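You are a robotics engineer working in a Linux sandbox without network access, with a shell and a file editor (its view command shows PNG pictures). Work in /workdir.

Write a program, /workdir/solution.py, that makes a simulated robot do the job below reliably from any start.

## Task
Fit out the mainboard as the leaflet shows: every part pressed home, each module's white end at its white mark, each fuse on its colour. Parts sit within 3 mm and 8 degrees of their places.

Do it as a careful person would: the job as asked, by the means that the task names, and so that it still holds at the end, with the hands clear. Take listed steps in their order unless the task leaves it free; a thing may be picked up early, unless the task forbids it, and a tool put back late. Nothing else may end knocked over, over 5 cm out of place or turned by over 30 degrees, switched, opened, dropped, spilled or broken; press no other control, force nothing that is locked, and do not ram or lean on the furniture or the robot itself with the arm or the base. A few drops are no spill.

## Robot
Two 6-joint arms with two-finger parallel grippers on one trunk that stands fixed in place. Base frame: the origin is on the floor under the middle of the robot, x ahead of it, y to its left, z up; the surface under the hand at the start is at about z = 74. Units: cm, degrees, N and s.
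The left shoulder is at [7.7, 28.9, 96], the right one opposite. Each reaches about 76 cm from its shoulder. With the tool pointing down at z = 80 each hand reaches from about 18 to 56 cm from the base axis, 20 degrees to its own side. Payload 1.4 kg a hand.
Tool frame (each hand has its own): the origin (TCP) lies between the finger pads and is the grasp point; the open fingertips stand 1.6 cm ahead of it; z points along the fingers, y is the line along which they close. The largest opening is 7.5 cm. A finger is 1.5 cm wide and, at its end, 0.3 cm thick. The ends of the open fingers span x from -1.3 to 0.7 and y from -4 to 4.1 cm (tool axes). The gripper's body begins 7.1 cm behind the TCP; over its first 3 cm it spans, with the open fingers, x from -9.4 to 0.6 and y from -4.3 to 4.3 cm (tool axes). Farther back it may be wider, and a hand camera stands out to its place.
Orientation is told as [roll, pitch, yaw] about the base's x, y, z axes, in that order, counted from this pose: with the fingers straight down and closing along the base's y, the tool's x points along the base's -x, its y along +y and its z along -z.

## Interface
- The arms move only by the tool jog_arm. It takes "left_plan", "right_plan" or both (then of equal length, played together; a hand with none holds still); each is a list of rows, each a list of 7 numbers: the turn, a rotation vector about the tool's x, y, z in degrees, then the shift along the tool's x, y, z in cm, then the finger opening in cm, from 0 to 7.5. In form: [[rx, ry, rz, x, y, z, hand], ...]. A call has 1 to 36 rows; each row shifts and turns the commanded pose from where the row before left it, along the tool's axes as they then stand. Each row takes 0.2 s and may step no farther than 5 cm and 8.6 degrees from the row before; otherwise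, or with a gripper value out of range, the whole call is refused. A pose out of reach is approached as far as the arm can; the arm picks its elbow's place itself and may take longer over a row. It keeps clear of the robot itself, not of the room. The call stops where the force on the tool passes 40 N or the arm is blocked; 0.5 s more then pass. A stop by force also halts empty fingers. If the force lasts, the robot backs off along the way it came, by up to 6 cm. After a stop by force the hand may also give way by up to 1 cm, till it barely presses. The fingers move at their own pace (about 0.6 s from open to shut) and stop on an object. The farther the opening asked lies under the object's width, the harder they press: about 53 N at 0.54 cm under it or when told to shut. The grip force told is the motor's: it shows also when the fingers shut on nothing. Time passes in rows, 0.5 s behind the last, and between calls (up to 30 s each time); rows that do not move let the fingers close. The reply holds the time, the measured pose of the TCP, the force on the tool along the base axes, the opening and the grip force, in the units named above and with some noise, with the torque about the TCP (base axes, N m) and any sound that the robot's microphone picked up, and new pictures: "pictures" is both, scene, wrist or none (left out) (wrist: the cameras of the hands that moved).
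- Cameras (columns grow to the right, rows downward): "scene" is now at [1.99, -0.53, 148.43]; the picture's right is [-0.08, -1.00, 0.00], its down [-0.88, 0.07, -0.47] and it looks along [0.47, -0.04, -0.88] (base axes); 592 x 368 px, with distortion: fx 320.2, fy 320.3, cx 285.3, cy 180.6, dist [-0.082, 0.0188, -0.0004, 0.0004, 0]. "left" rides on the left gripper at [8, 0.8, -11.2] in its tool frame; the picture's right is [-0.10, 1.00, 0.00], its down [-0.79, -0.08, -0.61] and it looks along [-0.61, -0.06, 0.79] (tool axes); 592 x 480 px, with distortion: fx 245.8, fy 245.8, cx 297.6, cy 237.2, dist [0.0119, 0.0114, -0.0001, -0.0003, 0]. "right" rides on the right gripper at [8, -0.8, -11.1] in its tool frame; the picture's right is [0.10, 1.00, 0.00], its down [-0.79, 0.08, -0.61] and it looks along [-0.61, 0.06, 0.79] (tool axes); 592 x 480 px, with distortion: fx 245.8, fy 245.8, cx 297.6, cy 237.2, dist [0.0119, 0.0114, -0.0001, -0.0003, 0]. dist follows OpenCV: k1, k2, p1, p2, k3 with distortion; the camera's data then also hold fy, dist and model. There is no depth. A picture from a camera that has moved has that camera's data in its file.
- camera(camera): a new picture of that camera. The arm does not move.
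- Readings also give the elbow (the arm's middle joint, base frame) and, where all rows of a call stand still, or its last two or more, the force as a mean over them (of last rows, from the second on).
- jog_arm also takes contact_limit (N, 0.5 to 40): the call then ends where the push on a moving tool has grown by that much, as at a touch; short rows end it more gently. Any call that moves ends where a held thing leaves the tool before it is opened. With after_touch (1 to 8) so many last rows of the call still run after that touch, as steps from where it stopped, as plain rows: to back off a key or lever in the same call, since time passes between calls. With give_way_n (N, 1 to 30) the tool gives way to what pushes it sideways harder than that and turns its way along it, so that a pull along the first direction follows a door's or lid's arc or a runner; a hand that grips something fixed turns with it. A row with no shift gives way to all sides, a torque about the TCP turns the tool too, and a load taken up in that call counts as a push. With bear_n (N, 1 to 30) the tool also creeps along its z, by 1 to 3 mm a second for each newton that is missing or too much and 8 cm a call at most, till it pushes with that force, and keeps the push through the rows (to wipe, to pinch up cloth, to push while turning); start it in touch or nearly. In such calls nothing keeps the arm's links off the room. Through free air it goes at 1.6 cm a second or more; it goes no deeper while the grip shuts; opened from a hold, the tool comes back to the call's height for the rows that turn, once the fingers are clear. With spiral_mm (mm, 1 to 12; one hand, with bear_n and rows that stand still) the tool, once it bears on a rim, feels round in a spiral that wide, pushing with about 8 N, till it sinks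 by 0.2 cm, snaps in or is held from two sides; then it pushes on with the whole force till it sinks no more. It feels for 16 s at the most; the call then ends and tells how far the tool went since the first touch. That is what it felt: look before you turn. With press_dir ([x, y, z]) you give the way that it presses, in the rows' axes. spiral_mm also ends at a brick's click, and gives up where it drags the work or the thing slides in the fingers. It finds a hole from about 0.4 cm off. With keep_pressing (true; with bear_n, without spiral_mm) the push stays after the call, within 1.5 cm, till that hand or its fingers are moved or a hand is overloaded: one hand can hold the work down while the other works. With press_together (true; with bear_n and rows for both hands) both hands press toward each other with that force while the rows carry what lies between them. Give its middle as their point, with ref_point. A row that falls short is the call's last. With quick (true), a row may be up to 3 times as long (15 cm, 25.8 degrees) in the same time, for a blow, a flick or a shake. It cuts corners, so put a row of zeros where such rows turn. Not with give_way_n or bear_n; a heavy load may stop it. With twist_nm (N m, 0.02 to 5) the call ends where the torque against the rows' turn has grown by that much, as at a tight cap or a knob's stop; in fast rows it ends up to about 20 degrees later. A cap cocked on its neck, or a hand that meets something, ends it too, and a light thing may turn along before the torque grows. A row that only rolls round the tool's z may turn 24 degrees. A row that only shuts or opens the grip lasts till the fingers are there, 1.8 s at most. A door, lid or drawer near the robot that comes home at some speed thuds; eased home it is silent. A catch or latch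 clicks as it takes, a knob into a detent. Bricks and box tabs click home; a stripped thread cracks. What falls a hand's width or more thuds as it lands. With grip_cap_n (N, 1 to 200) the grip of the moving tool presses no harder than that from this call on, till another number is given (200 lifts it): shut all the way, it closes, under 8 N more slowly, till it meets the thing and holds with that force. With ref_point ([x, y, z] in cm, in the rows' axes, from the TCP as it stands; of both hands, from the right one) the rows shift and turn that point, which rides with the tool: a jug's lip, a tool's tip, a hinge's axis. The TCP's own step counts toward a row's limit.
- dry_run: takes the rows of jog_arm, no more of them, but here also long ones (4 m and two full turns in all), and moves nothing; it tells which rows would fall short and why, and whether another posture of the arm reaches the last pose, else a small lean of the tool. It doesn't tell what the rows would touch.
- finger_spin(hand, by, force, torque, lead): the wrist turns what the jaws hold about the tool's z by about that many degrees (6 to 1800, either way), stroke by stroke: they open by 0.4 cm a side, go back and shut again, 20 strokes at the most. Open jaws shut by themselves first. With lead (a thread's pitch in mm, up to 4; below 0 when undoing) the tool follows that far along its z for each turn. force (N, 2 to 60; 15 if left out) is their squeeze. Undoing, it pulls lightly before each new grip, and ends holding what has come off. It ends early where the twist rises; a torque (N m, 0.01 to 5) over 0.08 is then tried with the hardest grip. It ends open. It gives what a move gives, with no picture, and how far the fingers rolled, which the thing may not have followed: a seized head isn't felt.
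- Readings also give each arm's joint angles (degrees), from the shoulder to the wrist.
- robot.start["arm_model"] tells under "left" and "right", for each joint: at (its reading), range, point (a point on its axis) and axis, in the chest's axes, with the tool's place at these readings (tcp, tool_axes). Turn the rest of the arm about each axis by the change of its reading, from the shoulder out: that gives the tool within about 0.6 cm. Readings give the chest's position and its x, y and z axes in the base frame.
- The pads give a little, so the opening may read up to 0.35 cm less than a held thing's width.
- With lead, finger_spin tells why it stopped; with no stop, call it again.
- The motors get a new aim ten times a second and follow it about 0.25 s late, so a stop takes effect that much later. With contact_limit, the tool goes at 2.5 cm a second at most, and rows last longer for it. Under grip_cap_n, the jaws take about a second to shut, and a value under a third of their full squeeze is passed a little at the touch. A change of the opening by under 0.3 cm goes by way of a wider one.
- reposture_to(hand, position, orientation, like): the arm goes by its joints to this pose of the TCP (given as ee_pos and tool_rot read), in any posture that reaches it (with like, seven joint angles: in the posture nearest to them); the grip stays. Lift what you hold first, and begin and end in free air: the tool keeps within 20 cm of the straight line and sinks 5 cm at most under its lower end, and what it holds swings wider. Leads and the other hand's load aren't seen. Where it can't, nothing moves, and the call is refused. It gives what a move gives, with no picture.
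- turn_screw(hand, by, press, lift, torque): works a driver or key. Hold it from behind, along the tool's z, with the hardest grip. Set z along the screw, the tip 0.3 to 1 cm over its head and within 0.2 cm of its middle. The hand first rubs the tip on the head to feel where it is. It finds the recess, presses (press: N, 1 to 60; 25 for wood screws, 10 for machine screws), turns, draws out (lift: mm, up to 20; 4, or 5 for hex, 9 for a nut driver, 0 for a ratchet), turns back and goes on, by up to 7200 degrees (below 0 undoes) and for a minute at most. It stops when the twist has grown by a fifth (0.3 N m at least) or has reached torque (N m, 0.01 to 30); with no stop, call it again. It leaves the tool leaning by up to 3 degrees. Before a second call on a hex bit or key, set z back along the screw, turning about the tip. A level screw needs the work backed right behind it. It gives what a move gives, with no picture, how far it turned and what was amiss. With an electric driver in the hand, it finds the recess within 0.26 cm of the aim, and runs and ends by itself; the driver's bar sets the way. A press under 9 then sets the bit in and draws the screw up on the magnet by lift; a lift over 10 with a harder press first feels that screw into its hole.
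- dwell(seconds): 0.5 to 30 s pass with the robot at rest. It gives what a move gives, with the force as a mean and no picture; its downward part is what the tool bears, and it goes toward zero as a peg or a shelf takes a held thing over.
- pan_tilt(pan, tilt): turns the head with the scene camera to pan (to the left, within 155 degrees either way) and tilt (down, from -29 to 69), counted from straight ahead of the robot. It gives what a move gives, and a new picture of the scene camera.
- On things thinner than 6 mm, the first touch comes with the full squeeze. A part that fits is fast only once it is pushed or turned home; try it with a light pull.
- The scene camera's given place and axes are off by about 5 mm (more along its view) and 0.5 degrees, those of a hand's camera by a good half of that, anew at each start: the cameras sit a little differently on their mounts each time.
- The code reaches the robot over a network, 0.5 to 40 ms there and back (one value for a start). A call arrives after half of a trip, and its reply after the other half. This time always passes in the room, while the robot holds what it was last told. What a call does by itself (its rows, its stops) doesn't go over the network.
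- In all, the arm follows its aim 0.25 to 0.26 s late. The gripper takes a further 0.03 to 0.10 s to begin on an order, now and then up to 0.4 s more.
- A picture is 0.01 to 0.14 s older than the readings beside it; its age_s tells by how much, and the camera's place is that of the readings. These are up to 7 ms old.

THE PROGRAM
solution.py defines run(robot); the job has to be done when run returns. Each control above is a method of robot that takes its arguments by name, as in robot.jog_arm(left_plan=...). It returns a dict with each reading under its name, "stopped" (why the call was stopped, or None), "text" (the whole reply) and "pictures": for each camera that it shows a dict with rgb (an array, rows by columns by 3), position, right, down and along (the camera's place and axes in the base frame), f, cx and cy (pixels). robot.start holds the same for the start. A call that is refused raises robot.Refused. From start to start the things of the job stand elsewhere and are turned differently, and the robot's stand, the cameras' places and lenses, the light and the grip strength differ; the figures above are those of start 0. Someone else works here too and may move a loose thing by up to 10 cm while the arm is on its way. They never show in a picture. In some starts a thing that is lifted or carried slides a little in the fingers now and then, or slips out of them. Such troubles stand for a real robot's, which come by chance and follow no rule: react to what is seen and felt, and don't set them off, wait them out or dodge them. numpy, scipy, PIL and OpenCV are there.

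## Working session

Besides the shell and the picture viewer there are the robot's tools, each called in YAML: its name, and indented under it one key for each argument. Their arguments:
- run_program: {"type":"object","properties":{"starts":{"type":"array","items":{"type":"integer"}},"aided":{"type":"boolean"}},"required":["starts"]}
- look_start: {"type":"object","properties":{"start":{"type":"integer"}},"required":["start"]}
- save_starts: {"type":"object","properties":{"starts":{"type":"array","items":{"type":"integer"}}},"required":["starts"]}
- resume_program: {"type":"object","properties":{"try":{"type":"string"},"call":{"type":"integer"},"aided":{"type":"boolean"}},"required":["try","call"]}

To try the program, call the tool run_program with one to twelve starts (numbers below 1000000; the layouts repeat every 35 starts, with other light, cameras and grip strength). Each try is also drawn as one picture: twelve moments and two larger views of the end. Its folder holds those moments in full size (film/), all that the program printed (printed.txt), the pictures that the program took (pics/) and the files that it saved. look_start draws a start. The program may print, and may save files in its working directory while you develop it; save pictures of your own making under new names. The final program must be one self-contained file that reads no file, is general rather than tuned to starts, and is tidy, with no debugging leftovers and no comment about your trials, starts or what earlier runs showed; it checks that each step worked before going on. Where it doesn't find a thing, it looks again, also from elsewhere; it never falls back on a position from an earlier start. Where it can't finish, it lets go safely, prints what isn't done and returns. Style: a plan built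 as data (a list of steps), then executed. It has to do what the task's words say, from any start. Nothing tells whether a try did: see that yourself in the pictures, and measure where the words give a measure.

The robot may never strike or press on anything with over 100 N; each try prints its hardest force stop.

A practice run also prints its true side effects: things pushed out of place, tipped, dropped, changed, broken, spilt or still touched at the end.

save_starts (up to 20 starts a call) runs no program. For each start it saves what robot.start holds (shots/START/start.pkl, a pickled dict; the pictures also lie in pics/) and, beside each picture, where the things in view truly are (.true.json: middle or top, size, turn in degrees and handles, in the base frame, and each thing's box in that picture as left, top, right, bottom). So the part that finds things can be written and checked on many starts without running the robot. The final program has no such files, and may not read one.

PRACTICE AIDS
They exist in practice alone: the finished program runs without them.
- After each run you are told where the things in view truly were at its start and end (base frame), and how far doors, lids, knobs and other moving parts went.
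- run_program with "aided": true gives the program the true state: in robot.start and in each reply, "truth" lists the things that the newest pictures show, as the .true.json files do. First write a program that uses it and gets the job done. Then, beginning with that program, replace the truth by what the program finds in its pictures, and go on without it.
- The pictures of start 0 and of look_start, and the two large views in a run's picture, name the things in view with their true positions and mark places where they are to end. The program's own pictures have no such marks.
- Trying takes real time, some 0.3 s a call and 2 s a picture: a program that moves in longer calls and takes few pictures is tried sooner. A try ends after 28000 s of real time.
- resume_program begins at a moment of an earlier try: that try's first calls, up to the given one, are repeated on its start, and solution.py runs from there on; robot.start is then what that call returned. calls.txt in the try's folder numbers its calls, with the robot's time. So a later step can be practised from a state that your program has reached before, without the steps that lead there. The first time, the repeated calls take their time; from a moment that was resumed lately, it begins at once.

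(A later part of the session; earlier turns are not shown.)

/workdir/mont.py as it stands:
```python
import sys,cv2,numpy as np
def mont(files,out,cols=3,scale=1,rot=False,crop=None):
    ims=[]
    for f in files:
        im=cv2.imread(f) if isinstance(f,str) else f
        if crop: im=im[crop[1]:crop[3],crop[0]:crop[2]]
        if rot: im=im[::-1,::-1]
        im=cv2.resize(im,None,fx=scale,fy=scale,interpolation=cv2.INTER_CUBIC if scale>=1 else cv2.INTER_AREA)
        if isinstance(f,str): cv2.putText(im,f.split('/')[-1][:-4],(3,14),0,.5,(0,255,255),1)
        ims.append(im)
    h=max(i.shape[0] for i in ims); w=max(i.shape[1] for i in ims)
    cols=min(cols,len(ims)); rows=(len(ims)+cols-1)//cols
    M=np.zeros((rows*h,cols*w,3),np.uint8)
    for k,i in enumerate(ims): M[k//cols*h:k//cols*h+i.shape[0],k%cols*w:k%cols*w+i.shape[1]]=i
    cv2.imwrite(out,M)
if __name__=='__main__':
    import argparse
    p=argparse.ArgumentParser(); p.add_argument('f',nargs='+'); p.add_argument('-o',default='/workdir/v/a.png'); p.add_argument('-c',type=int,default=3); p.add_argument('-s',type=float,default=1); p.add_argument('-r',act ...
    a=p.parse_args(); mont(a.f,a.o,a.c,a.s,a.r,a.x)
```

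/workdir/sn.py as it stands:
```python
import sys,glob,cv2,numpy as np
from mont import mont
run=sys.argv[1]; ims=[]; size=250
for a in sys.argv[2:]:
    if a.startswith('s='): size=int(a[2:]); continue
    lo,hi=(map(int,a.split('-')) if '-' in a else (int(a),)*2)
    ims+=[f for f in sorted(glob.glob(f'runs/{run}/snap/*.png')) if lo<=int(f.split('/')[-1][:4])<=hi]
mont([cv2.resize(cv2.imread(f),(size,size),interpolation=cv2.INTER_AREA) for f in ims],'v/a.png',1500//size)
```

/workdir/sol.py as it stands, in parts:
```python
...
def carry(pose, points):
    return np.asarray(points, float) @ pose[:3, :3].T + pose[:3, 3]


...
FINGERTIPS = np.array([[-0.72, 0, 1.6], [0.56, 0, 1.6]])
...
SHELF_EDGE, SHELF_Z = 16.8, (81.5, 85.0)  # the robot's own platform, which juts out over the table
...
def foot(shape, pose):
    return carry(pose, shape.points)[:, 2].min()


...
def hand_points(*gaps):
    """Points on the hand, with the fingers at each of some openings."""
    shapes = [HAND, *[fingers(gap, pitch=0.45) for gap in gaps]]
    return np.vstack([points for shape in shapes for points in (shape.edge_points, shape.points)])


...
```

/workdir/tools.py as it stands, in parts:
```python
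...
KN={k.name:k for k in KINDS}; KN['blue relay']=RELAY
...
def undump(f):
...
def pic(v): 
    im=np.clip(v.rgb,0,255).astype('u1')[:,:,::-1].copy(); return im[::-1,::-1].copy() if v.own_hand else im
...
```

View /workdir/runs/033_start1/film.png

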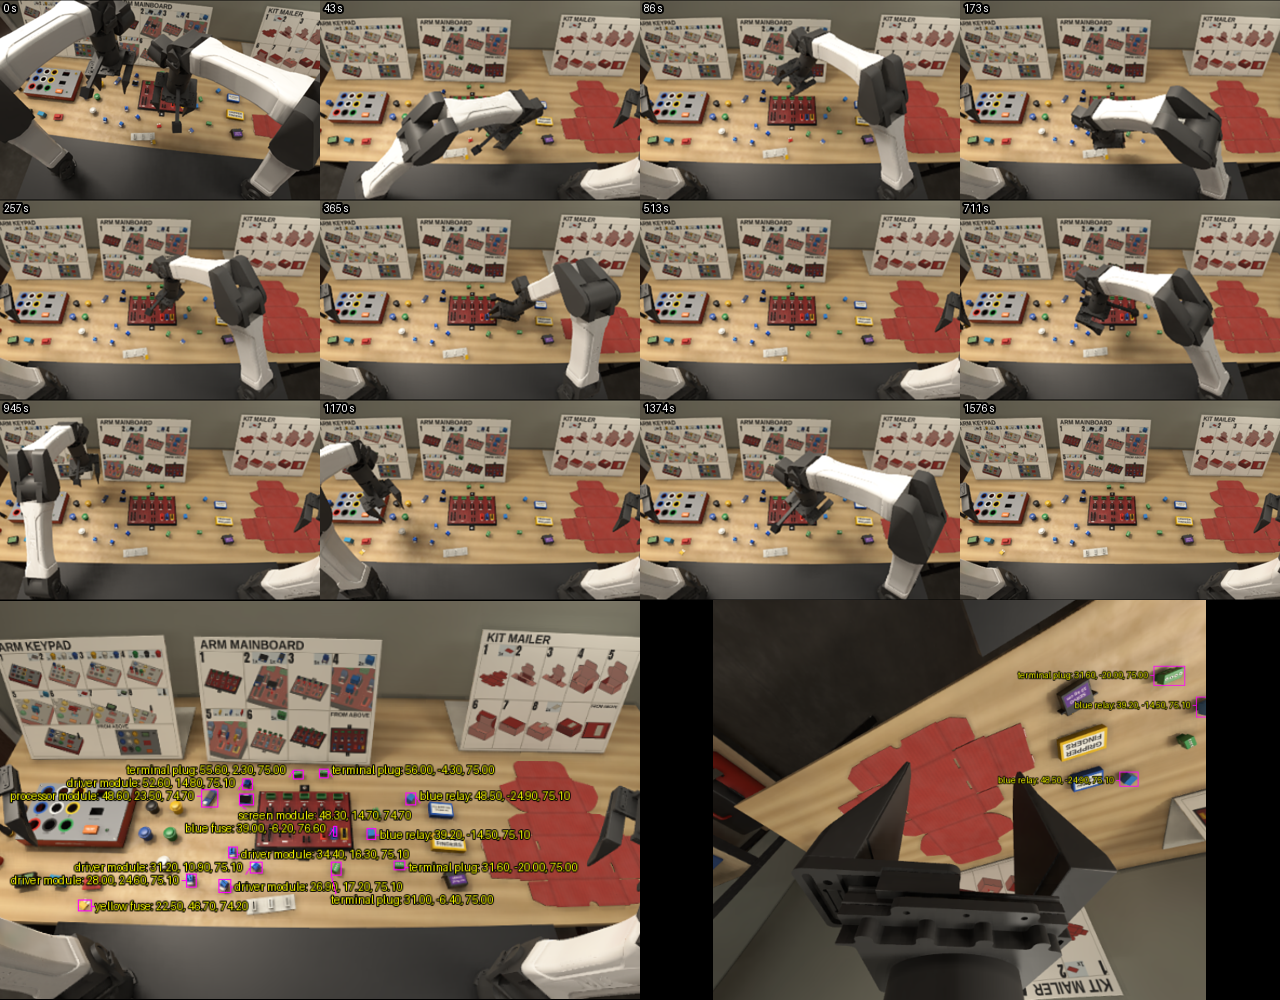

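```bash
cd /workdir; awk '$1>=333 && $1<=348' runs/033_start1/log.txt | cut -c1-220; python3 sn.py 033_start1 240-336 s=210
```

```text
333 camera {'camera': 'left'} t None 0.8s
334 l 1 [0. 0. 0. 0. 0. 0.] g0.00 {} -> [20.03, 3.53, 76.3] [1.0, 21.3, -2.7] F [0.3, -0.5, 0.4] g 1.15 57.6 None t 672.0 2.0s []
335 l 6 [-0.01  0.01 -0.    0.09  0.09 -3.2 ] g0.00 {} -> [20.66, 3.63, 78.85] [1.1, 21.7, -2.9] F [-0.2, 0.3, -0.3] g 1.15 56.9 None t 673.7 2.9s []
336 camera {'camera': 'left'} t None 1.1s
337 l 18 [-31.72  -2.65 102.54  -3.96   8.58  -1.41] g0.00 {} -> [29.06, 4.21, 79.64] [2.1, 20.1, -109.5] F [0.1, 0.5, 0.5] g 1.15 57.2 None t 678.0 6.1s []
338 camera {'camera': 'left'} t None 0.8s
339 l 9 [ 1.16 -1.1   0.39 -1.95 -0.66  4.18] g0.00 {} -> [28.99, 4.15, 76.25] [1.8, 20.1, -110.0] F [0.5, -4.6, 4.9] g 1.15 57.6 None t 680.5 3.3s []
340 l 2 [-0.94  1.34  0.04  0.6   0.33 -0.82] g0.00 {} -> [29.0, 4.18, 76.35] [1.8, 20.5, -110.2] F [0.4, -1.2, 1.1] g 1.15 57.0 None t 681.4 1.6s []
341 l 1 [0. 0. 0. 0. 0. 0.] g1.95 {} -> [28.94, 4.33, 76.03] [1.6, 20.8, -110.3] F [-0.7, 0.9, 0.3] g 1.93 0.4 None t 682.4 1.2s []
342 l 5 [ 0.    0.    0.    1.07  0.06 -2.81] g1.95 {} -> [28.84, 4.48, 78.46] [1.4, 21.0, -110.5] F [0.2, 0.3, -0.5] g 1.93 0.1 None t 683.9 2.3s []
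343 l 36 [  25.27  -13.54 -139.13   41.57   30.07  -11.25] g1.95 {} -> [23.87, 46.29, 99.53] [0.5, -0.4, 30.3] F [1.2, 0.5, 0.1] g 1.93 0.6 None t 692.7 11.3s []
344 l 1 [0. 0. 0. 0. 0. 0.] g1.95 {} -> [23.87, 46.28, 99.53] [0.5, -0.4, 30.3] F [1.1, 0.0, -0.6] g 1.93 0.6 None t 693.5 0.9s []
345 r 36 [  -7.91    3.46 -189.54  -55.33    5.37   21.39] g5.61 {} -> [29.72, 3.63, 81.62] [3.2, -10.1, 160.4] F [-1.5, -1.8, -0.1] g 5.61 0.1 None t 701.5 10.6s []
346 r 1 [0. 0. 0. 0. 0. 0.] g5.61 {} -> [29.73, 3.63, 81.63] [3.2, -10.1, 160.4] F [-1.2, -0.6, -0.2] g 5.61 0.0 None t 702.2 0.7s []
347 camera {'camera': 'right'} t None 1.3s
348 r 22 [  5.72   4.76 114.98   0.94   0.46  -4.29] g7.50 {} -> [31.95, 3.5, 85.37] [0.2, 4.1, 46.5] F [-1.0, -0.2, -0.5] g 7.49 0.1 None t 708.6 7.0s []
```

View /workdir/v/a.png

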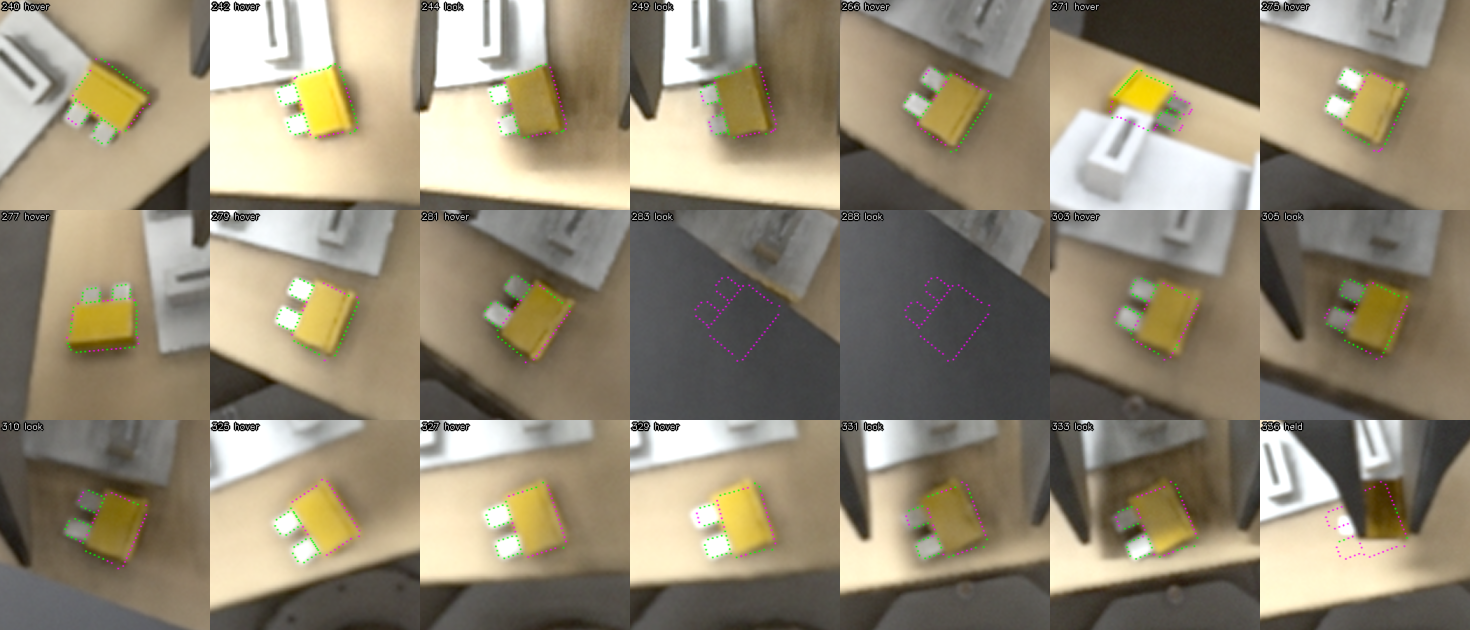

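```bash
cd /workdir; awk '($1>=243 && $1<=250)||($1>=282 && $1<=289)||($1>=304 && $1<=311)' runs/033_start1/log.txt | grep -v camera| cut -c1-170; awk '$1>=84 && $1<=92' runs/033_start22/log.txt | grep -v camera| cut -c1-170; python3 - <<'E'
from tools import *
ims=[]
for c in (249,288,310,333):
    name,v,tool,gap,pose,others=undump(f'runs/033_start1/snap/{c:04d}_look.pkl')
    p=carry(tool,hand_points(round(gap,1))); d=np.hypot((p[:,0]-SHELF_EDGE).clip(0),p[:,2]-p[:,2].clip(*SHELF_Z)); i=d.argmin()
    print(c,'shelf dist',d.min(),p[i],hand_points(round(gap,1))[i],'tips',carry(tool,FINGERTIPS)[:,2],'foot',foot(KN[name].shape,pose),'eye',v.eye)
    ims.append(pic(v))
mont(ims,'v/a.png',2)
E
```

```text
243 r 6 [-2.23 -0.71 -3.62 -1.84 -1.68  3.89] g4.89 {} -> [22.13, 0.84, 77.84] [20.0, 23.3, 9.9] F [-0.1, 0.0, 1.0] g 4.86 0.1 None t 489.0 1.8s []
245 r 4 [-0.1   0.9  -0.2  -0.44 -0.4   0.85] g4.89 {} -> [22.05, 0.74, 77.14] [20.1, 24.3, 10.2] F [-1.6, -2.2, 2.5] g 4.86 0.0 None t 490.7 1.4s []
246 r 3 [-0.06 -0.14 -0.23 -0.34 -0.15  0.29] g4.89 {} -> [22.18, 0.74, 77.12] [20.6, 25.0, 10.4] F [-0.4, -0.8, 5.7] g 4.84 0.2 None t 491.8 0.9s []
247 r 3 [ 0.36 -0.86 -0.31 -0.21 -0.14  0.33] g4.89 {} -> [22.05, 0.81, 77.15] [20.6, 24.9, 10.5] F [3.7, 1.6, 3.9] g 4.84 0.1 None t 492.9 1.0s []
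248 r 3 [ 0.32 -0.79 -0.19 -0.32 -0.22  0.28] g4.89 {} -> [22.08, 0.77, 77.11] [20.7, 24.8, 10.4] F [-0.8, -1.5, 7.1] g 4.84 0.0 None t 494.1 0.7s []
250 r 1 [0. 0. 0. 0. 0. 0.] g0.00 {} -> [22.29, 0.97, 76.67] [21.5, 23.9, 10.8] F [-1.0, -0.8, 4.2] g 0.0 44.0 None t 495.4 1.4s []
282 r 6 [ 0.44 -0.21 -1.05  0.75  2.47  4.  ] g5.14 {} -> [21.65, 2.09, 78.45] [-18.3, 14.2, 26.5] F [-0.5, -0.5, -0.2] g 5.13 0.1 None t 584.0 1.3s []
284 r 5 [-0.53  0.19  0.38 -0.23  0.39  1.14] g5.14 {} -> [21.58, 2.08, 77.84] [-18.0, 14.3, 26.4] F [1.5, 1.8, 3.4] g 5.14 0.0 None t 585.7 1.0s []
285 r 4 [-0.2   0.02  0.3  -0.16  0.24  0.7 ] g5.14 {} -> [21.54, 2.12, 77.79] [-17.9, 14.2, 26.1] F [2.5, 2.8, 7.1] g 5.14 0.0 None t 587.0 0.9s []
286 r 4 [-0.03  0.02 -0.01 -0.16  0.17  0.66] g5.14 {} -> [21.57, 2.16, 77.75] [-17.8, 14.1, 26.1] F [1.7, 2.2, 8.9] g 5.14 0.2 None t 588.4 1.1s []
287 r 4 [ 0.07  0.12 -0.04 -0.11  0.14  0.64] g5.14 {} -> [21.57, 2.18, 77.7] [-17.6, 14.2, 26.0] F [0.6, 0.5, 10.9] g 5.14 0.0 None t 589.7 1.1s []
289 r 8 [-0.36  0.03  0.06 -0.67 -2.27 -4.45] g5.14 {} -> [23.21, 1.95, 79.27] [-17.6, 14.8, 25.1] F [-0.5, -0.5, 0.1] g 5.15 0.1 None t 592.0 1.9s []
304 l 6 [-0.32 -0.05  2.33 -0.04  1.    4.32] g5.18 {} -> [20.62, 2.5, 77.68] [-10.2, 17.9, 22.3] F [-0.1, -0.4, 0.9] g 5.18 0.0 None t 624.5 1.9s []
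306 l 5 [-0.92 -0.04  0.19 -0.49  0.46  1.39] g5.18 {} -> [20.39, 2.64, 76.34] [-9.5, 17.9, 22.1] F [-0.7, 1.3, 3.8] g 5.18 0.1 None t 626.3 1.6s []
307 l 3 [-0.15 -0.06  0.01 -0.26  0.03  0.18] g5.18 {} -> [20.47, 2.7, 76.27] [-9.1, 18.1, 22.2] F [-0.9, 1.7, 5.2] g 5.18 0.1 None t 627.4 0.9s []
308 l 2 [ 0.21 -0.24  0.14 -0.14 -0.    0.15] g5.18 {} -> [20.41, 2.63, 76.29] [-9.2, 18.4, 22.0] F [1.0, 0.7, 5.6] g 5.18 0.7 None t 628.4 1.2s []
309 l 2 [ 0.18 -0.57  0.   -0.23  0.04  0.13] g5.18 {} -> [20.5, 2.7, 76.28] [-9.2, 18.4, 22.2] F [0.3, 0.8, 7.5] g 5.18 0.0 None t 629.3 0.9s []
311 l 1 [0. 0. 0. 0. 0. 0.] g0.00 {} -> [20.35, 2.73, 76.36] [-9.1, 19.2, 22.2] F [-0.2, 0.4, 5.3] g 0.02 41.8 None t 630.6 2.1s []
85 l 1 [0. 0. 0. 0. 0. 0.] g0.00 {} -> [20.14, -6.22, 76.76] [12.3, 20.2, 2.4] F [-0.6, 1.2, 2.6] g 0.44 59.0 None t 211.5 2.5s []
86 l 7 [ 0.09  0.01  0.02 -0.84  0.72 -3.43] g0.00 {} -> [22.14, -6.34, 79.17] [12.0, 19.6, 2.1] F [0.5, -1.0, 0.4] g 0.39 59.1 None t 213.5 2.6s []
88 l 24 [ -6.67 -12.31  84.84   9.47  27.69   1.57] g0.00 {} -> [34.29, 26.56, 79.25] [-1.2, 8.4, -85.5] F [0.3, 0.2, 1.6] g 0.39 59.0 None t 219.2 7.6s []
90 l 8 [ 0.61 -1.38 -0.09 -0.91 -0.19  3.85] g0.00 {} -> [34.35, 26.46, 75.95] [-1.1, 8.1, -85.4] F [-1.7, 0.0, 7.2] g 0.39 58.6 None t 221.4 3.1s []
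91 l 2 [-0.69  0.79 -0.04  0.24  0.29 -0.53] g0.00 {} -> [34.36, 26.5, 76.01] [-1.1, 8.3, -85.5] F [0.8, -0.4, -0.6] g 0.39 58.7 None t 222.3 1.2s []
92 l 1 [0. 0. 0. 0. 0. 0.] g1.19 {} -> [34.42, 26.46, 75.96] [-0.9, 8.3, -85.5] F [0.0, -1.1, 0.8] g 1.19 0.2 None t 223.3 1.0s []
249 shelf dist 3.6592674122668987 [17.91 -3.82 88.49] [  9.27  -1.5  -10.3 ] tips [75.07 75.54] foot 74.27595392785464 eye [19.83 -3.18 88.67]
288 shelf dist 1.6267231881620354 [18.43 10.24 81.57] [ 0.6   5.15 -6.5 ] tips [75.   75.21] foot 73.97415639507767 eye [15.23  3.58 88.62]
310 shelf dist 2.8020720319432257 [16.64  5.16 87.8 ] [  7.2   1.5 -10.3] tips [74.42 74.83] foot 73.5634601483186 eye [16.47  4.49 88.45]
333 shelf dist 3.5424142204287503 [17.98  3.   88.34] [  7.2  -1.5 -10.3] tips [74.35 74.82] foot 74.13846100071079 eye [17.72  5.39 88.9 ]
```

View /workdir/v/a.png

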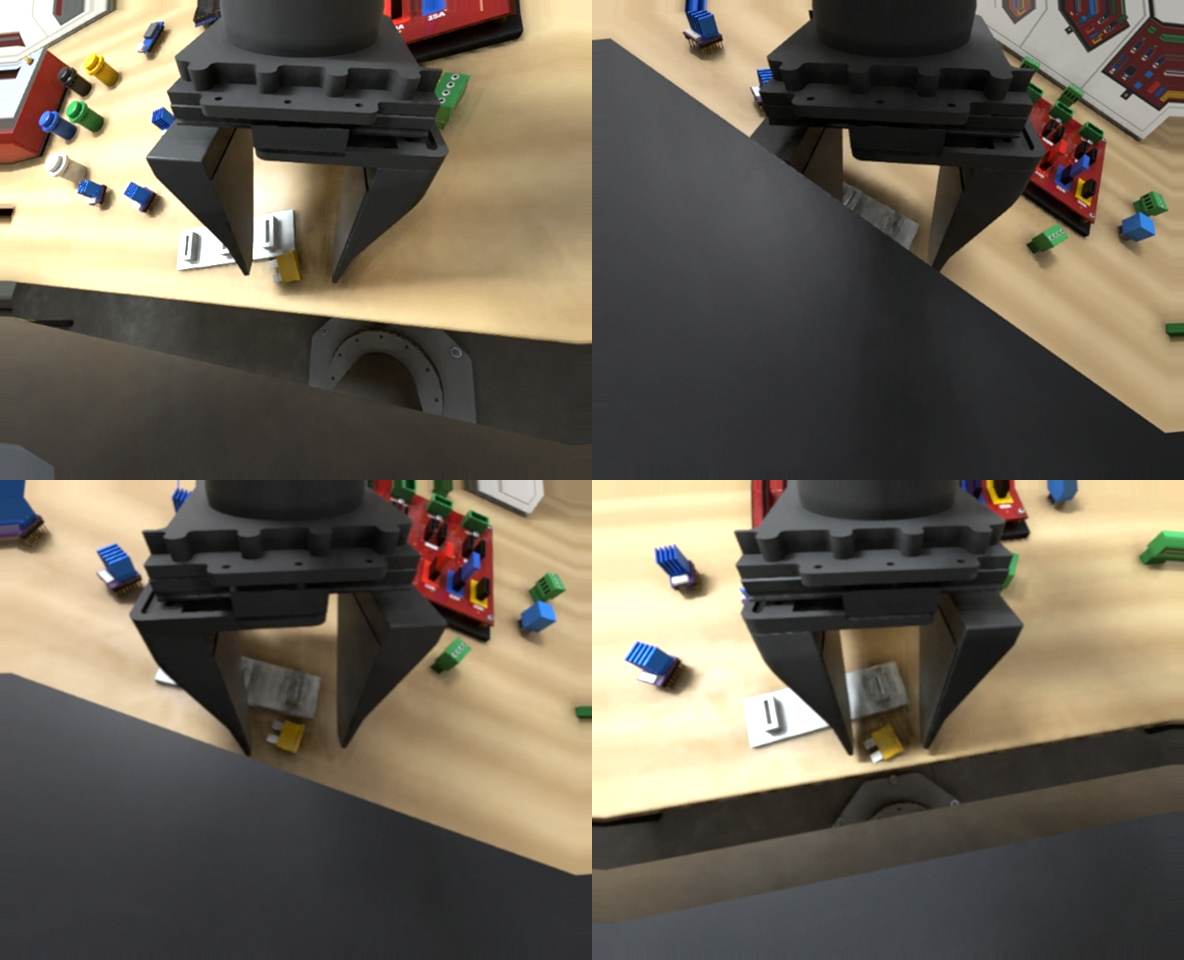

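```bash
cd /workdir && ls && wc -l src/*.py && cat build.py && cat ed.py
```

```text
BP.pkl
PK.pkl
__pycache__
a1.py
a2.py
a3.py
a4.py
a5.py
a6.py
a7.py
ba2.pkl
ba2.py
ba3.pkl
ba3.py
boardm.py
build.py
cal2.py
cams0.pkl
dbg.py
dev.py
e.py
e1.py
e2.py
e3.py
ed.py
eng.py
fuses.py
kin.py
mont.py
old
old_sol.py
pics
pm.py
refit.py
runs
ser.py
shots
sn.py
sol.py
solution.py
src
st.py
start0
t1.pkl
t1.py
t2.py
t3.py
t4.py
t5.out
t5.py
t6.py
t7.py
t8.py
tools.py
tr.py
v
vis0.py
x0.py
x1.py
y1.py
y2.py
y3.py
y4.py
y5.py
z1.py
z2.py
z3.py
z4.py
z5.py
z6.py
z7.py
z8.py
z9.py
    94 src/s1_geom.py
   181 src/s2_shapes.py
   419 src/s3_vision.py
   292 src/s4_arm.py
   218 src/s5_plan.py
   299 src/s6_bench.py
   498 src/s7_job.py
  2001 total
import glob,sys,re
s=''.join(open(f).read() for f in sorted(glob.glob('/workdir/src/s[0-9]_*.py'))).rstrip()+'\n'
open('/workdir/sol.py','w').write(s)
if len(sys.argv)>1:
    if sys.argv[1]=='final': s=''.join(l for l in s.splitlines(True) if not l.rstrip().endswith('#D'))
    elif sys.argv[1]!='dev': s+=open(sys.argv[1]).read()
    open('/workdir/solution.py','w').write(s)
def sub(f,a,b,n=1):
    f='/workdir/src/'+{'1':'s1_geom','2':'s2_shapes','3':'s3_vision','4':'s4_arm','5':'s5_plan','6':'s6_bench','7':'s7_job'}[str(f)]+'.py'
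    s=open(f).read(); assert s.count(a)>=1,(f,a); open(f,'w').write(s.replace(a,b,n))
def swap(f,start,end,new):
    f='/workdir/src/'+{'1':'s1_geom','2':'s2_shapes','3':'s3_vision','4':'s4_arm','5':'s5_plan','6':'s6_bench','7':'s7_job'}[str(f)]+'.py'
    s=open(f).read(); i=s.index(start); j=s.index(end,i+1) if end else len(s); open(f,'w').write(s[:i]+new+s[j:])
```

```bash
cd /workdir && cat src/s1_geom.py src/s2_shapes.py
```

```text
"""Fit out the mainboard as its leaflet shows.

The hand cameras find the board and the loose parts by matching box models to the pictures, and
the board doubles as the target on which the arms' joint errors are measured.  Each part is picked
up, set down and gripped anew if no single grip serves both the table and the socket, lined up over
its socket by sight, pressed home and checked.  Lengths are in cm; poses are 4 x 4 matrices.
"""
import itertools
from contextlib import suppress
from dataclasses import dataclass
from functools import cached_property, lru_cache

import cv2
import numpy as np
from scipy.linalg import block_diag
from scipy.ndimage import gaussian_filter, maximum_filter1d
from scipy.optimize import least_squares
from scipy.spatial import ConvexHull
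from scipy.spatial.transform import Rotation
from scipy.special import expit
import sys; sys.path.insert(0, '/workdir'); from dbg import P, Rec, snap, dump, true_near, LAST; G = globals()  #D

# ------------------------------------------------------------------------------------- geometry

X, Y, Z = np.eye(3)
TOOL_DOWN = np.diag([-1.0, 1.0, -1.0])
TABLE = 74.0


def turn(vector):
    """The rotation matrix of a rotation vector given in degrees."""
    return cv2.Rodrigues(np.radians(np.asarray(vector, float)))[0]


def turn_of(matrix):
    """The rotation vector, in degrees, of a rotation matrix."""
    return Rotation.from_matrix(matrix[:3, :3]).as_rotvec(degrees=True)


def frame(position=(0, 0, 0), rotation=np.eye(3)):
    pose = np.eye(4)
    pose[:3, :3], pose[:3, 3] = rotation, position
    return pose


def inverse(pose):
    return frame(-pose[:3, 3] @ pose[:3, :3], pose[:3, :3].T)


def carry(pose, points):
    return np.asarray(points, float) @ pose[:3, :3].T + pose[:3, 3]


def carry_all(poses, points):
    """The same points under each of a stack of poses."""
    return points @ poses[:, :3, :3].transpose(0, 2, 1) + poses[:, None, :3, 3]


def shifted(pose, shift):
    return frame(shift) @ pose


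def nudge(twist):
    """The pose of a small shift (cm) and turn (degrees), six numbers in all."""
    return frame(twist[:3], turn(twist[3:6]))


def twist_between(a, b):
    """The shift and the turn, along the base's axes, that lead from pose a to pose b."""
    return np.r_[b[:3, 3] - a[:3, 3], turn_of(b[:3, :3] @ a[:3, :3].T)]


def displaced(pose, twist):
    """A pose after a shift and a turn along the base's axes."""
    return frame(pose[:3, 3] + twist[:3], turn(twist[3:]) @ pose[:3, :3])


def norm(vectors):
    return np.linalg.norm(vectors, axis=-1)


def within(twist, shift, angle):
    return norm(twist[:3]) < shift and norm(twist[3:]) < angle


def unit(vectors):
    return vectors / (norm(vectors)[..., None] + 1e-12)


def squared_up(matrix):
    left, _, right = np.linalg.svd(matrix)
    return left @ right


# --------------------------------------------------------------------------------------- shapes

PALETTE = {
    "table": (185, 160, 120), "black": (27, 25, 24), "finger": (48, 45, 42), "grey": (82, 82, 82),
    "white": (200, 196, 188), "pin": (105, 88, 58), "pcb": (105, 32, 38), "red": (185, 42, 38),
    "yellow": (190, 148, 25), "green": (58, 132, 70), "blue": (34, 62, 138), "sky": (62, 122, 190),
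    "purple": (58, 32, 76),
}
PAINT = {name: number for number, name in enumerate(PALETTE)}
COLOURS = np.array(list(PALETTE.values()), float)

CUBE = np.array(list(itertools.product((0, 1), repeat=3)))
CUBE_FACES = [(0, 1, 3, 2), (4, 6, 7, 5), (0, 4, 5, 1), (2, 3, 7, 6), (0, 2, 6, 4), (1, 5, 7, 3)]
CUBE_EDGES = [(a, a | bit) for bit in (4, 2, 1) for a in range(8) if not a & bit]


def box(paint, size, z, at=(0, 0)):
    """A solid of the given length and width, between two heights."""
    low = np.array([at[0] - size[0] / 2, at[1] - size[1] / 2, z[0]])
    return PAINT[paint], low + CUBE * [size[0], size[1], z[1] - z[0]]


def pair(paint, size, z, spacing, at=(0, 0)):
    return [box(paint, size, z, (at[0], at[1] + side * spacing / 2)) for side in (-1, 1)]


class Shape:
    """A rigid thing made of painted six-sided convex solids."""

    def __init__(self, solids, pitch=0.13):
        self.paints = np.array([paint for paint, _ in solids])
        self.corners = np.array([corners for _, corners in solids])
        self.points = self.corners.reshape(-1, 3)
        self.low, self.high = self.points.min(0), self.points.max(0)
        self.middle, self.radius = (self.low + self.high) / 2, norm(self.high - self.low) / 2
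        self.faces = self.corners[:, CUBE_FACES]
        normals = unit(np.cross(self.faces[:, :, 2] - self.faces[:, :, 0], self.faces[:, :, 3] - self.faces[:, :, 1]))
        outward = self.faces.mean(2) - self.corners.mean(1)[:, None]
        self.normals = normals * np.sign((normals * outward).sum(2))[..., None]
        self.offsets = np.einsum("sfk,sck->sfc", self.normals, self.corners).max(2)
        spots, ways = [], []
        for a, b in self.corners[:, CUBE_EDGES].reshape(-1, 2, 3):
            length = norm(b - a)
            if length > 0.09:
                count = max(1, round((length - 0.12) / pitch))
                spots += [a + unit(b - a) * (0.06 + (length - 0.12) * (k + 0.5) / count) for k in range(count)]
                ways += [unit(b - a)] * count
        self.edge_points, self.edge_ways = np.array(spots), np.array(ways)

    def cast(self, eye, rays):
        """How many ray lengths from the eye each ray meets the shape, and on which paint."""
        reach, paint = np.full(len(rays), np.inf), np.zeros(len(rays), int)
        near = norm(np.cross(unit(rays), self.middle - eye)) < self.radius
        slope = self.normals.transpose(1, 0, 2).astype("f4") @ rays[near].T.astype("f4") + np.float32(1e-12)
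        steps = (self.offsets - self.normals @ eye).T[..., None].astype("f4") / slope
        enter = np.where(slope < 0, steps, -np.inf).max(0)
        enter[(enter > np.where(slope > 0, steps, np.inf).min(0)) | (enter < 0)] = np.inf
        reach[near], paint[near] = enter.min(0), self.paints[enter.argmin(0)]
        return reach, paint


# A finger's cross-sections along the tool's z: z, least x, most x, inner y and outer y past half the opening.
FINGER = [(1.6, -0.72, 0.56, 0.0, 0.26), (-1.18, -2.96, 0.63, 0.06, 0.7),
          (-4.0, -5.63, 0.6, 0.27, 1.91), (-6.5, -8.5, 0.6, 0.27, 2.6)]
FINGERTIPS = np.array([[-0.72, 0, 1.6], [0.56, 0, 1.6]])
PALM = Shape([box("finger", (10.6, 15.0), (-11.0, -6.0), (-4.3, 0))], pitch=20)
HAND = Shape([box("finger", (10.0, 9.0), (-11.0, -7.1), (-4.4, 0)), box("finger", (7.0, 7.0), (-19.0, -11.0), (-4.4, 0)),
              box("finger", (2.8, 3.0), (-13.5, -10.3), (8.6, 0)), box("finger", (7.0, 2.0), (-12.8, -11.2), (4.0, 0))], pitch=1.5)
SHELF_EDGE, SHELF_Z = 16.8, (81.5, 85.0)  # the robot's own platform, which juts out over the table


def fingers(gap, pitch=0.13):
    return Shape([(PAINT["finger"], np.array([[ends[k][1 + i], side * (gap / 2 + ends[k][3 + j]), ends[k][0]]
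                                              for i, j, k in CUBE]))
                  for side in (-1, 1) for ends in zip(FINGER, FINGER[1:])], pitch)


# The board's frame lies on the table under its middle: x toward the green sockets, y along their row.
DECK = 1.35
AXES_Y = (8.0, 4.0, 0.0, -4.0, -8.0)
FUSE_Y = {"red": -4.4, "blue": -6.7, "yellow": -9.0}
RELAY_X = (-2.3, -5.6)


def board_solids():
    def strips(length, spacing, at):
        return pair("black", (length, 0.48), (DECK, DECK + 0.78), spacing, at)

    def mark(paint, size, at):
        return box(paint, size, (DECK, DECK + 0.01), at)

    solids = [box("black", (15.55, 22.15), (0, 0.42)), box("pcb", (14.4, 21.0), (DECK - 0.16, DECK)),
              *[box("black", (2.4, 2.4), (0, 0.17), (x, 0)) for x in (-8.8, 8.8)],
              *strips(3.94, 1.55, (-4.0, 8.5)), mark("white", (0.43, 1.22), (-6.5, 8.5)),
              *strips(1.44, 2.2, (-4.2, 4.3)), mark("white", (0.43, 1.22), (-6.0, 4.3))]
    for y in AXES_Y:
        solids += [box("green", (1.23, 2.2), (DECK, DECK + 1.0), (5.55, y)),
                   *strips(2.24, 1.3, (1.2, y)), mark("white", (0.43, 1.22), (-0.245, y))]
    for x in RELAY_X:
        solids += strips(1.34, 1.2, (x, -0.5))
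    for colour, y in FUSE_Y.items():
        solids += [mark(colour, (2.9, 1.6), (-4.0, y)), box("black", (1.94, 0.64), (DECK, DECK + 0.8), (-4.0, y))]
    return solids


BOARD = Shape(board_solids(), pitch=0.3)
RACK_Y, RACK_SEAT = (-3.35, 0.0, 3.35), 0.54
RACK = Shape([box("white", (3.12, 9.85), (0.25, 0.4)), *[box("white", (1.94, 0.64), (0.4, 1.19), (0, y)) for y in RACK_Y],
              *[box("black", (1.55, 0.24), (1.19, 1.2), (0, y)) for y in RACK_Y]], pitch=0.25)


@dataclass(eq=False)
class Kind:
    """A sort of part.  Its frame lies under its middle, at the tips of its pins, and is parallel
    to the board's once it is seated; a module's white end is its -x end."""
    name: str
    shape: Shape
    hue: str          # the paint that gives it away
    keyed: bool       # whether it has a white end that must face the mark
    rim: float        # height of its socket's rim over the table
    depth: float      # how far it sinks into the socket
    grip: tuple       # the point to take between the pads
    widths: tuple     # its size along x and y at that point
    lowest: tuple     # how far down the fingertips reach when they take it upright, across x and across y

    @property
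    def reversal(self):
        """The half turn that swaps its ends."""
        return frame(self.grip, turn(Z * 180)) @ frame(-np.array(self.grip))


def fuse(colour):
    return Kind(f"{colour} fuse", Shape([
        box(colour, (1.89, 0.57), (1.72, 1.92)), box(colour, (1.77, 0.45), (0.65, 1.72)),
        *[box("white", (0.51, 0.08), (0, 0.65), (x, 0)) for x in (-0.46, 0.46)]]),
        colour, False, DECK + 0.8, 0.65, (0, 0, 1.6), (1.9, 0.6), (0.75, 0.75))


SCREEN = Kind("screen module", Shape([
    box("blue", (2.78, 2.79), (0.85, 1.01)), box("black", (1.92, 2.64), (1.01, 1.42), (0.21, 0)),
    box("white", (0.43, 1.15), (1.01, 1.15), (-1.13, 0)), *pair("black", (1.25, 0.25), (0.6, 0.85), 2.2),
    *pair("pin", (1.05, 0.1), (0, 0.6), 2.2)]),
    "blue", True, DECK + 0.8, 0.6, (0, 0, 0.92), (2.8, 2.8), (0.45, 0.7))
PROCESSOR = Kind("processor module", Shape([
    box("blue", (4.4, 1.78), (0.86, 1.02)), box("grey", (1.94, 1.44), (1.02, 1.35), (0.61, 0)),
    box("white", (0.8, 0.83), (1.02, 1.4), (-1.83, 0)), *pair("black", (3.74, 0.25), (0.6, 0.86), 1.52),
    *pair("pin", (3.6, 0.1), (0, 0.6), 1.52)]),
    "blue", True, DECK + 0.8, 0.6, (0, 0, 0.92), (4.4, 1.78), (0.45, 0.7))
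DRIVER = Kind("driver module", Shape([
    box("purple", (2.05, 1.55), (0.91, 1.05)), box("blue", (1.26, 1.27), (1.05, 1.32), (0.23, 0)),
    *[box("blue", (1.26, 0.1), (1.32, 2.31), (0.23, 0.293 * k)) for k in range(-2, 3)],
    box("white", (0.45, 0.96), (1.05, 1.23), (-0.76, 0)), *pair("black", (1.96, 0.23), (0.6, 0.91), 1.27),
    *pair("pin", (1.85, 0.1), (0, 0.6), 1.27)]),
    "blue", True, DECK + 0.8, 0.6, (0.2, 0, 1.65), (1.25, 1.25), (1.55, 1.35))
RELAY = Kind("relay", Shape([box("sky", (1.49, 1.87), (0.64, 2.2)), *pair("pin", (1.0, 0.1), (0, 0.64), 1.2)]),
             "sky", False, DECK + 0.8, 0.62, (0, 0, 1.4), (1.5, 1.9), (0.9, 0.9))
PLUG = Kind("terminal plug", Shape([box("green", (1.25, 2.08), (0.83, 2.0)), box("green", (0.9, 1.83), (0, 0.83))]),
            "green", False, DECK + 1.0, 0.83, (0, 0, 1.45), (1.27, 2.1), (1.05, 1.05))
FUSES = {colour: fuse(colour) for colour in FUSE_Y}
KINDS = [SCREEN, PROCESSOR, DRIVER, RELAY, PLUG, *FUSES.values()]
HUES = [("blue", "sky"), ("green",), ("red",), ("yellow",)]


def resting_poses(shape):
    """The poses, over the origin of a level surface, in which a shape lies firmly; upright first."""
    volumes = np.prod(shape.corners[:, 7] - shape.corners[:, 0], axis=1)
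    weight_centre = volumes @ shape.corners.mean(1) / volumes.sum()
    poses = []
    for plane in np.unique(ConvexHull(shape.points).equations.round(5), axis=0):
        rotation = Rotation.align_vectors([-Z], [plane[:3]])[0].as_matrix()
        points = (shape.points - weight_centre) @ rotation.T
        foot = points[points[:, 2] < points[:, 2].min() + 1e-3, :2]
        if -ConvexHull(foot).equations[:, 2].max() > 0.2 * -points[:, 2].min():
            pose = frame(-(rotation @ shape.middle), rotation)
            poses.append(shifted(pose, -Z * carry(pose, shape.points)[:, 2].min()))
    return sorted(poses, key=lambda pose: -pose[2, 2])


RESTS = {kind: resting_poses(kind.shape) for kind in KINDS}
```

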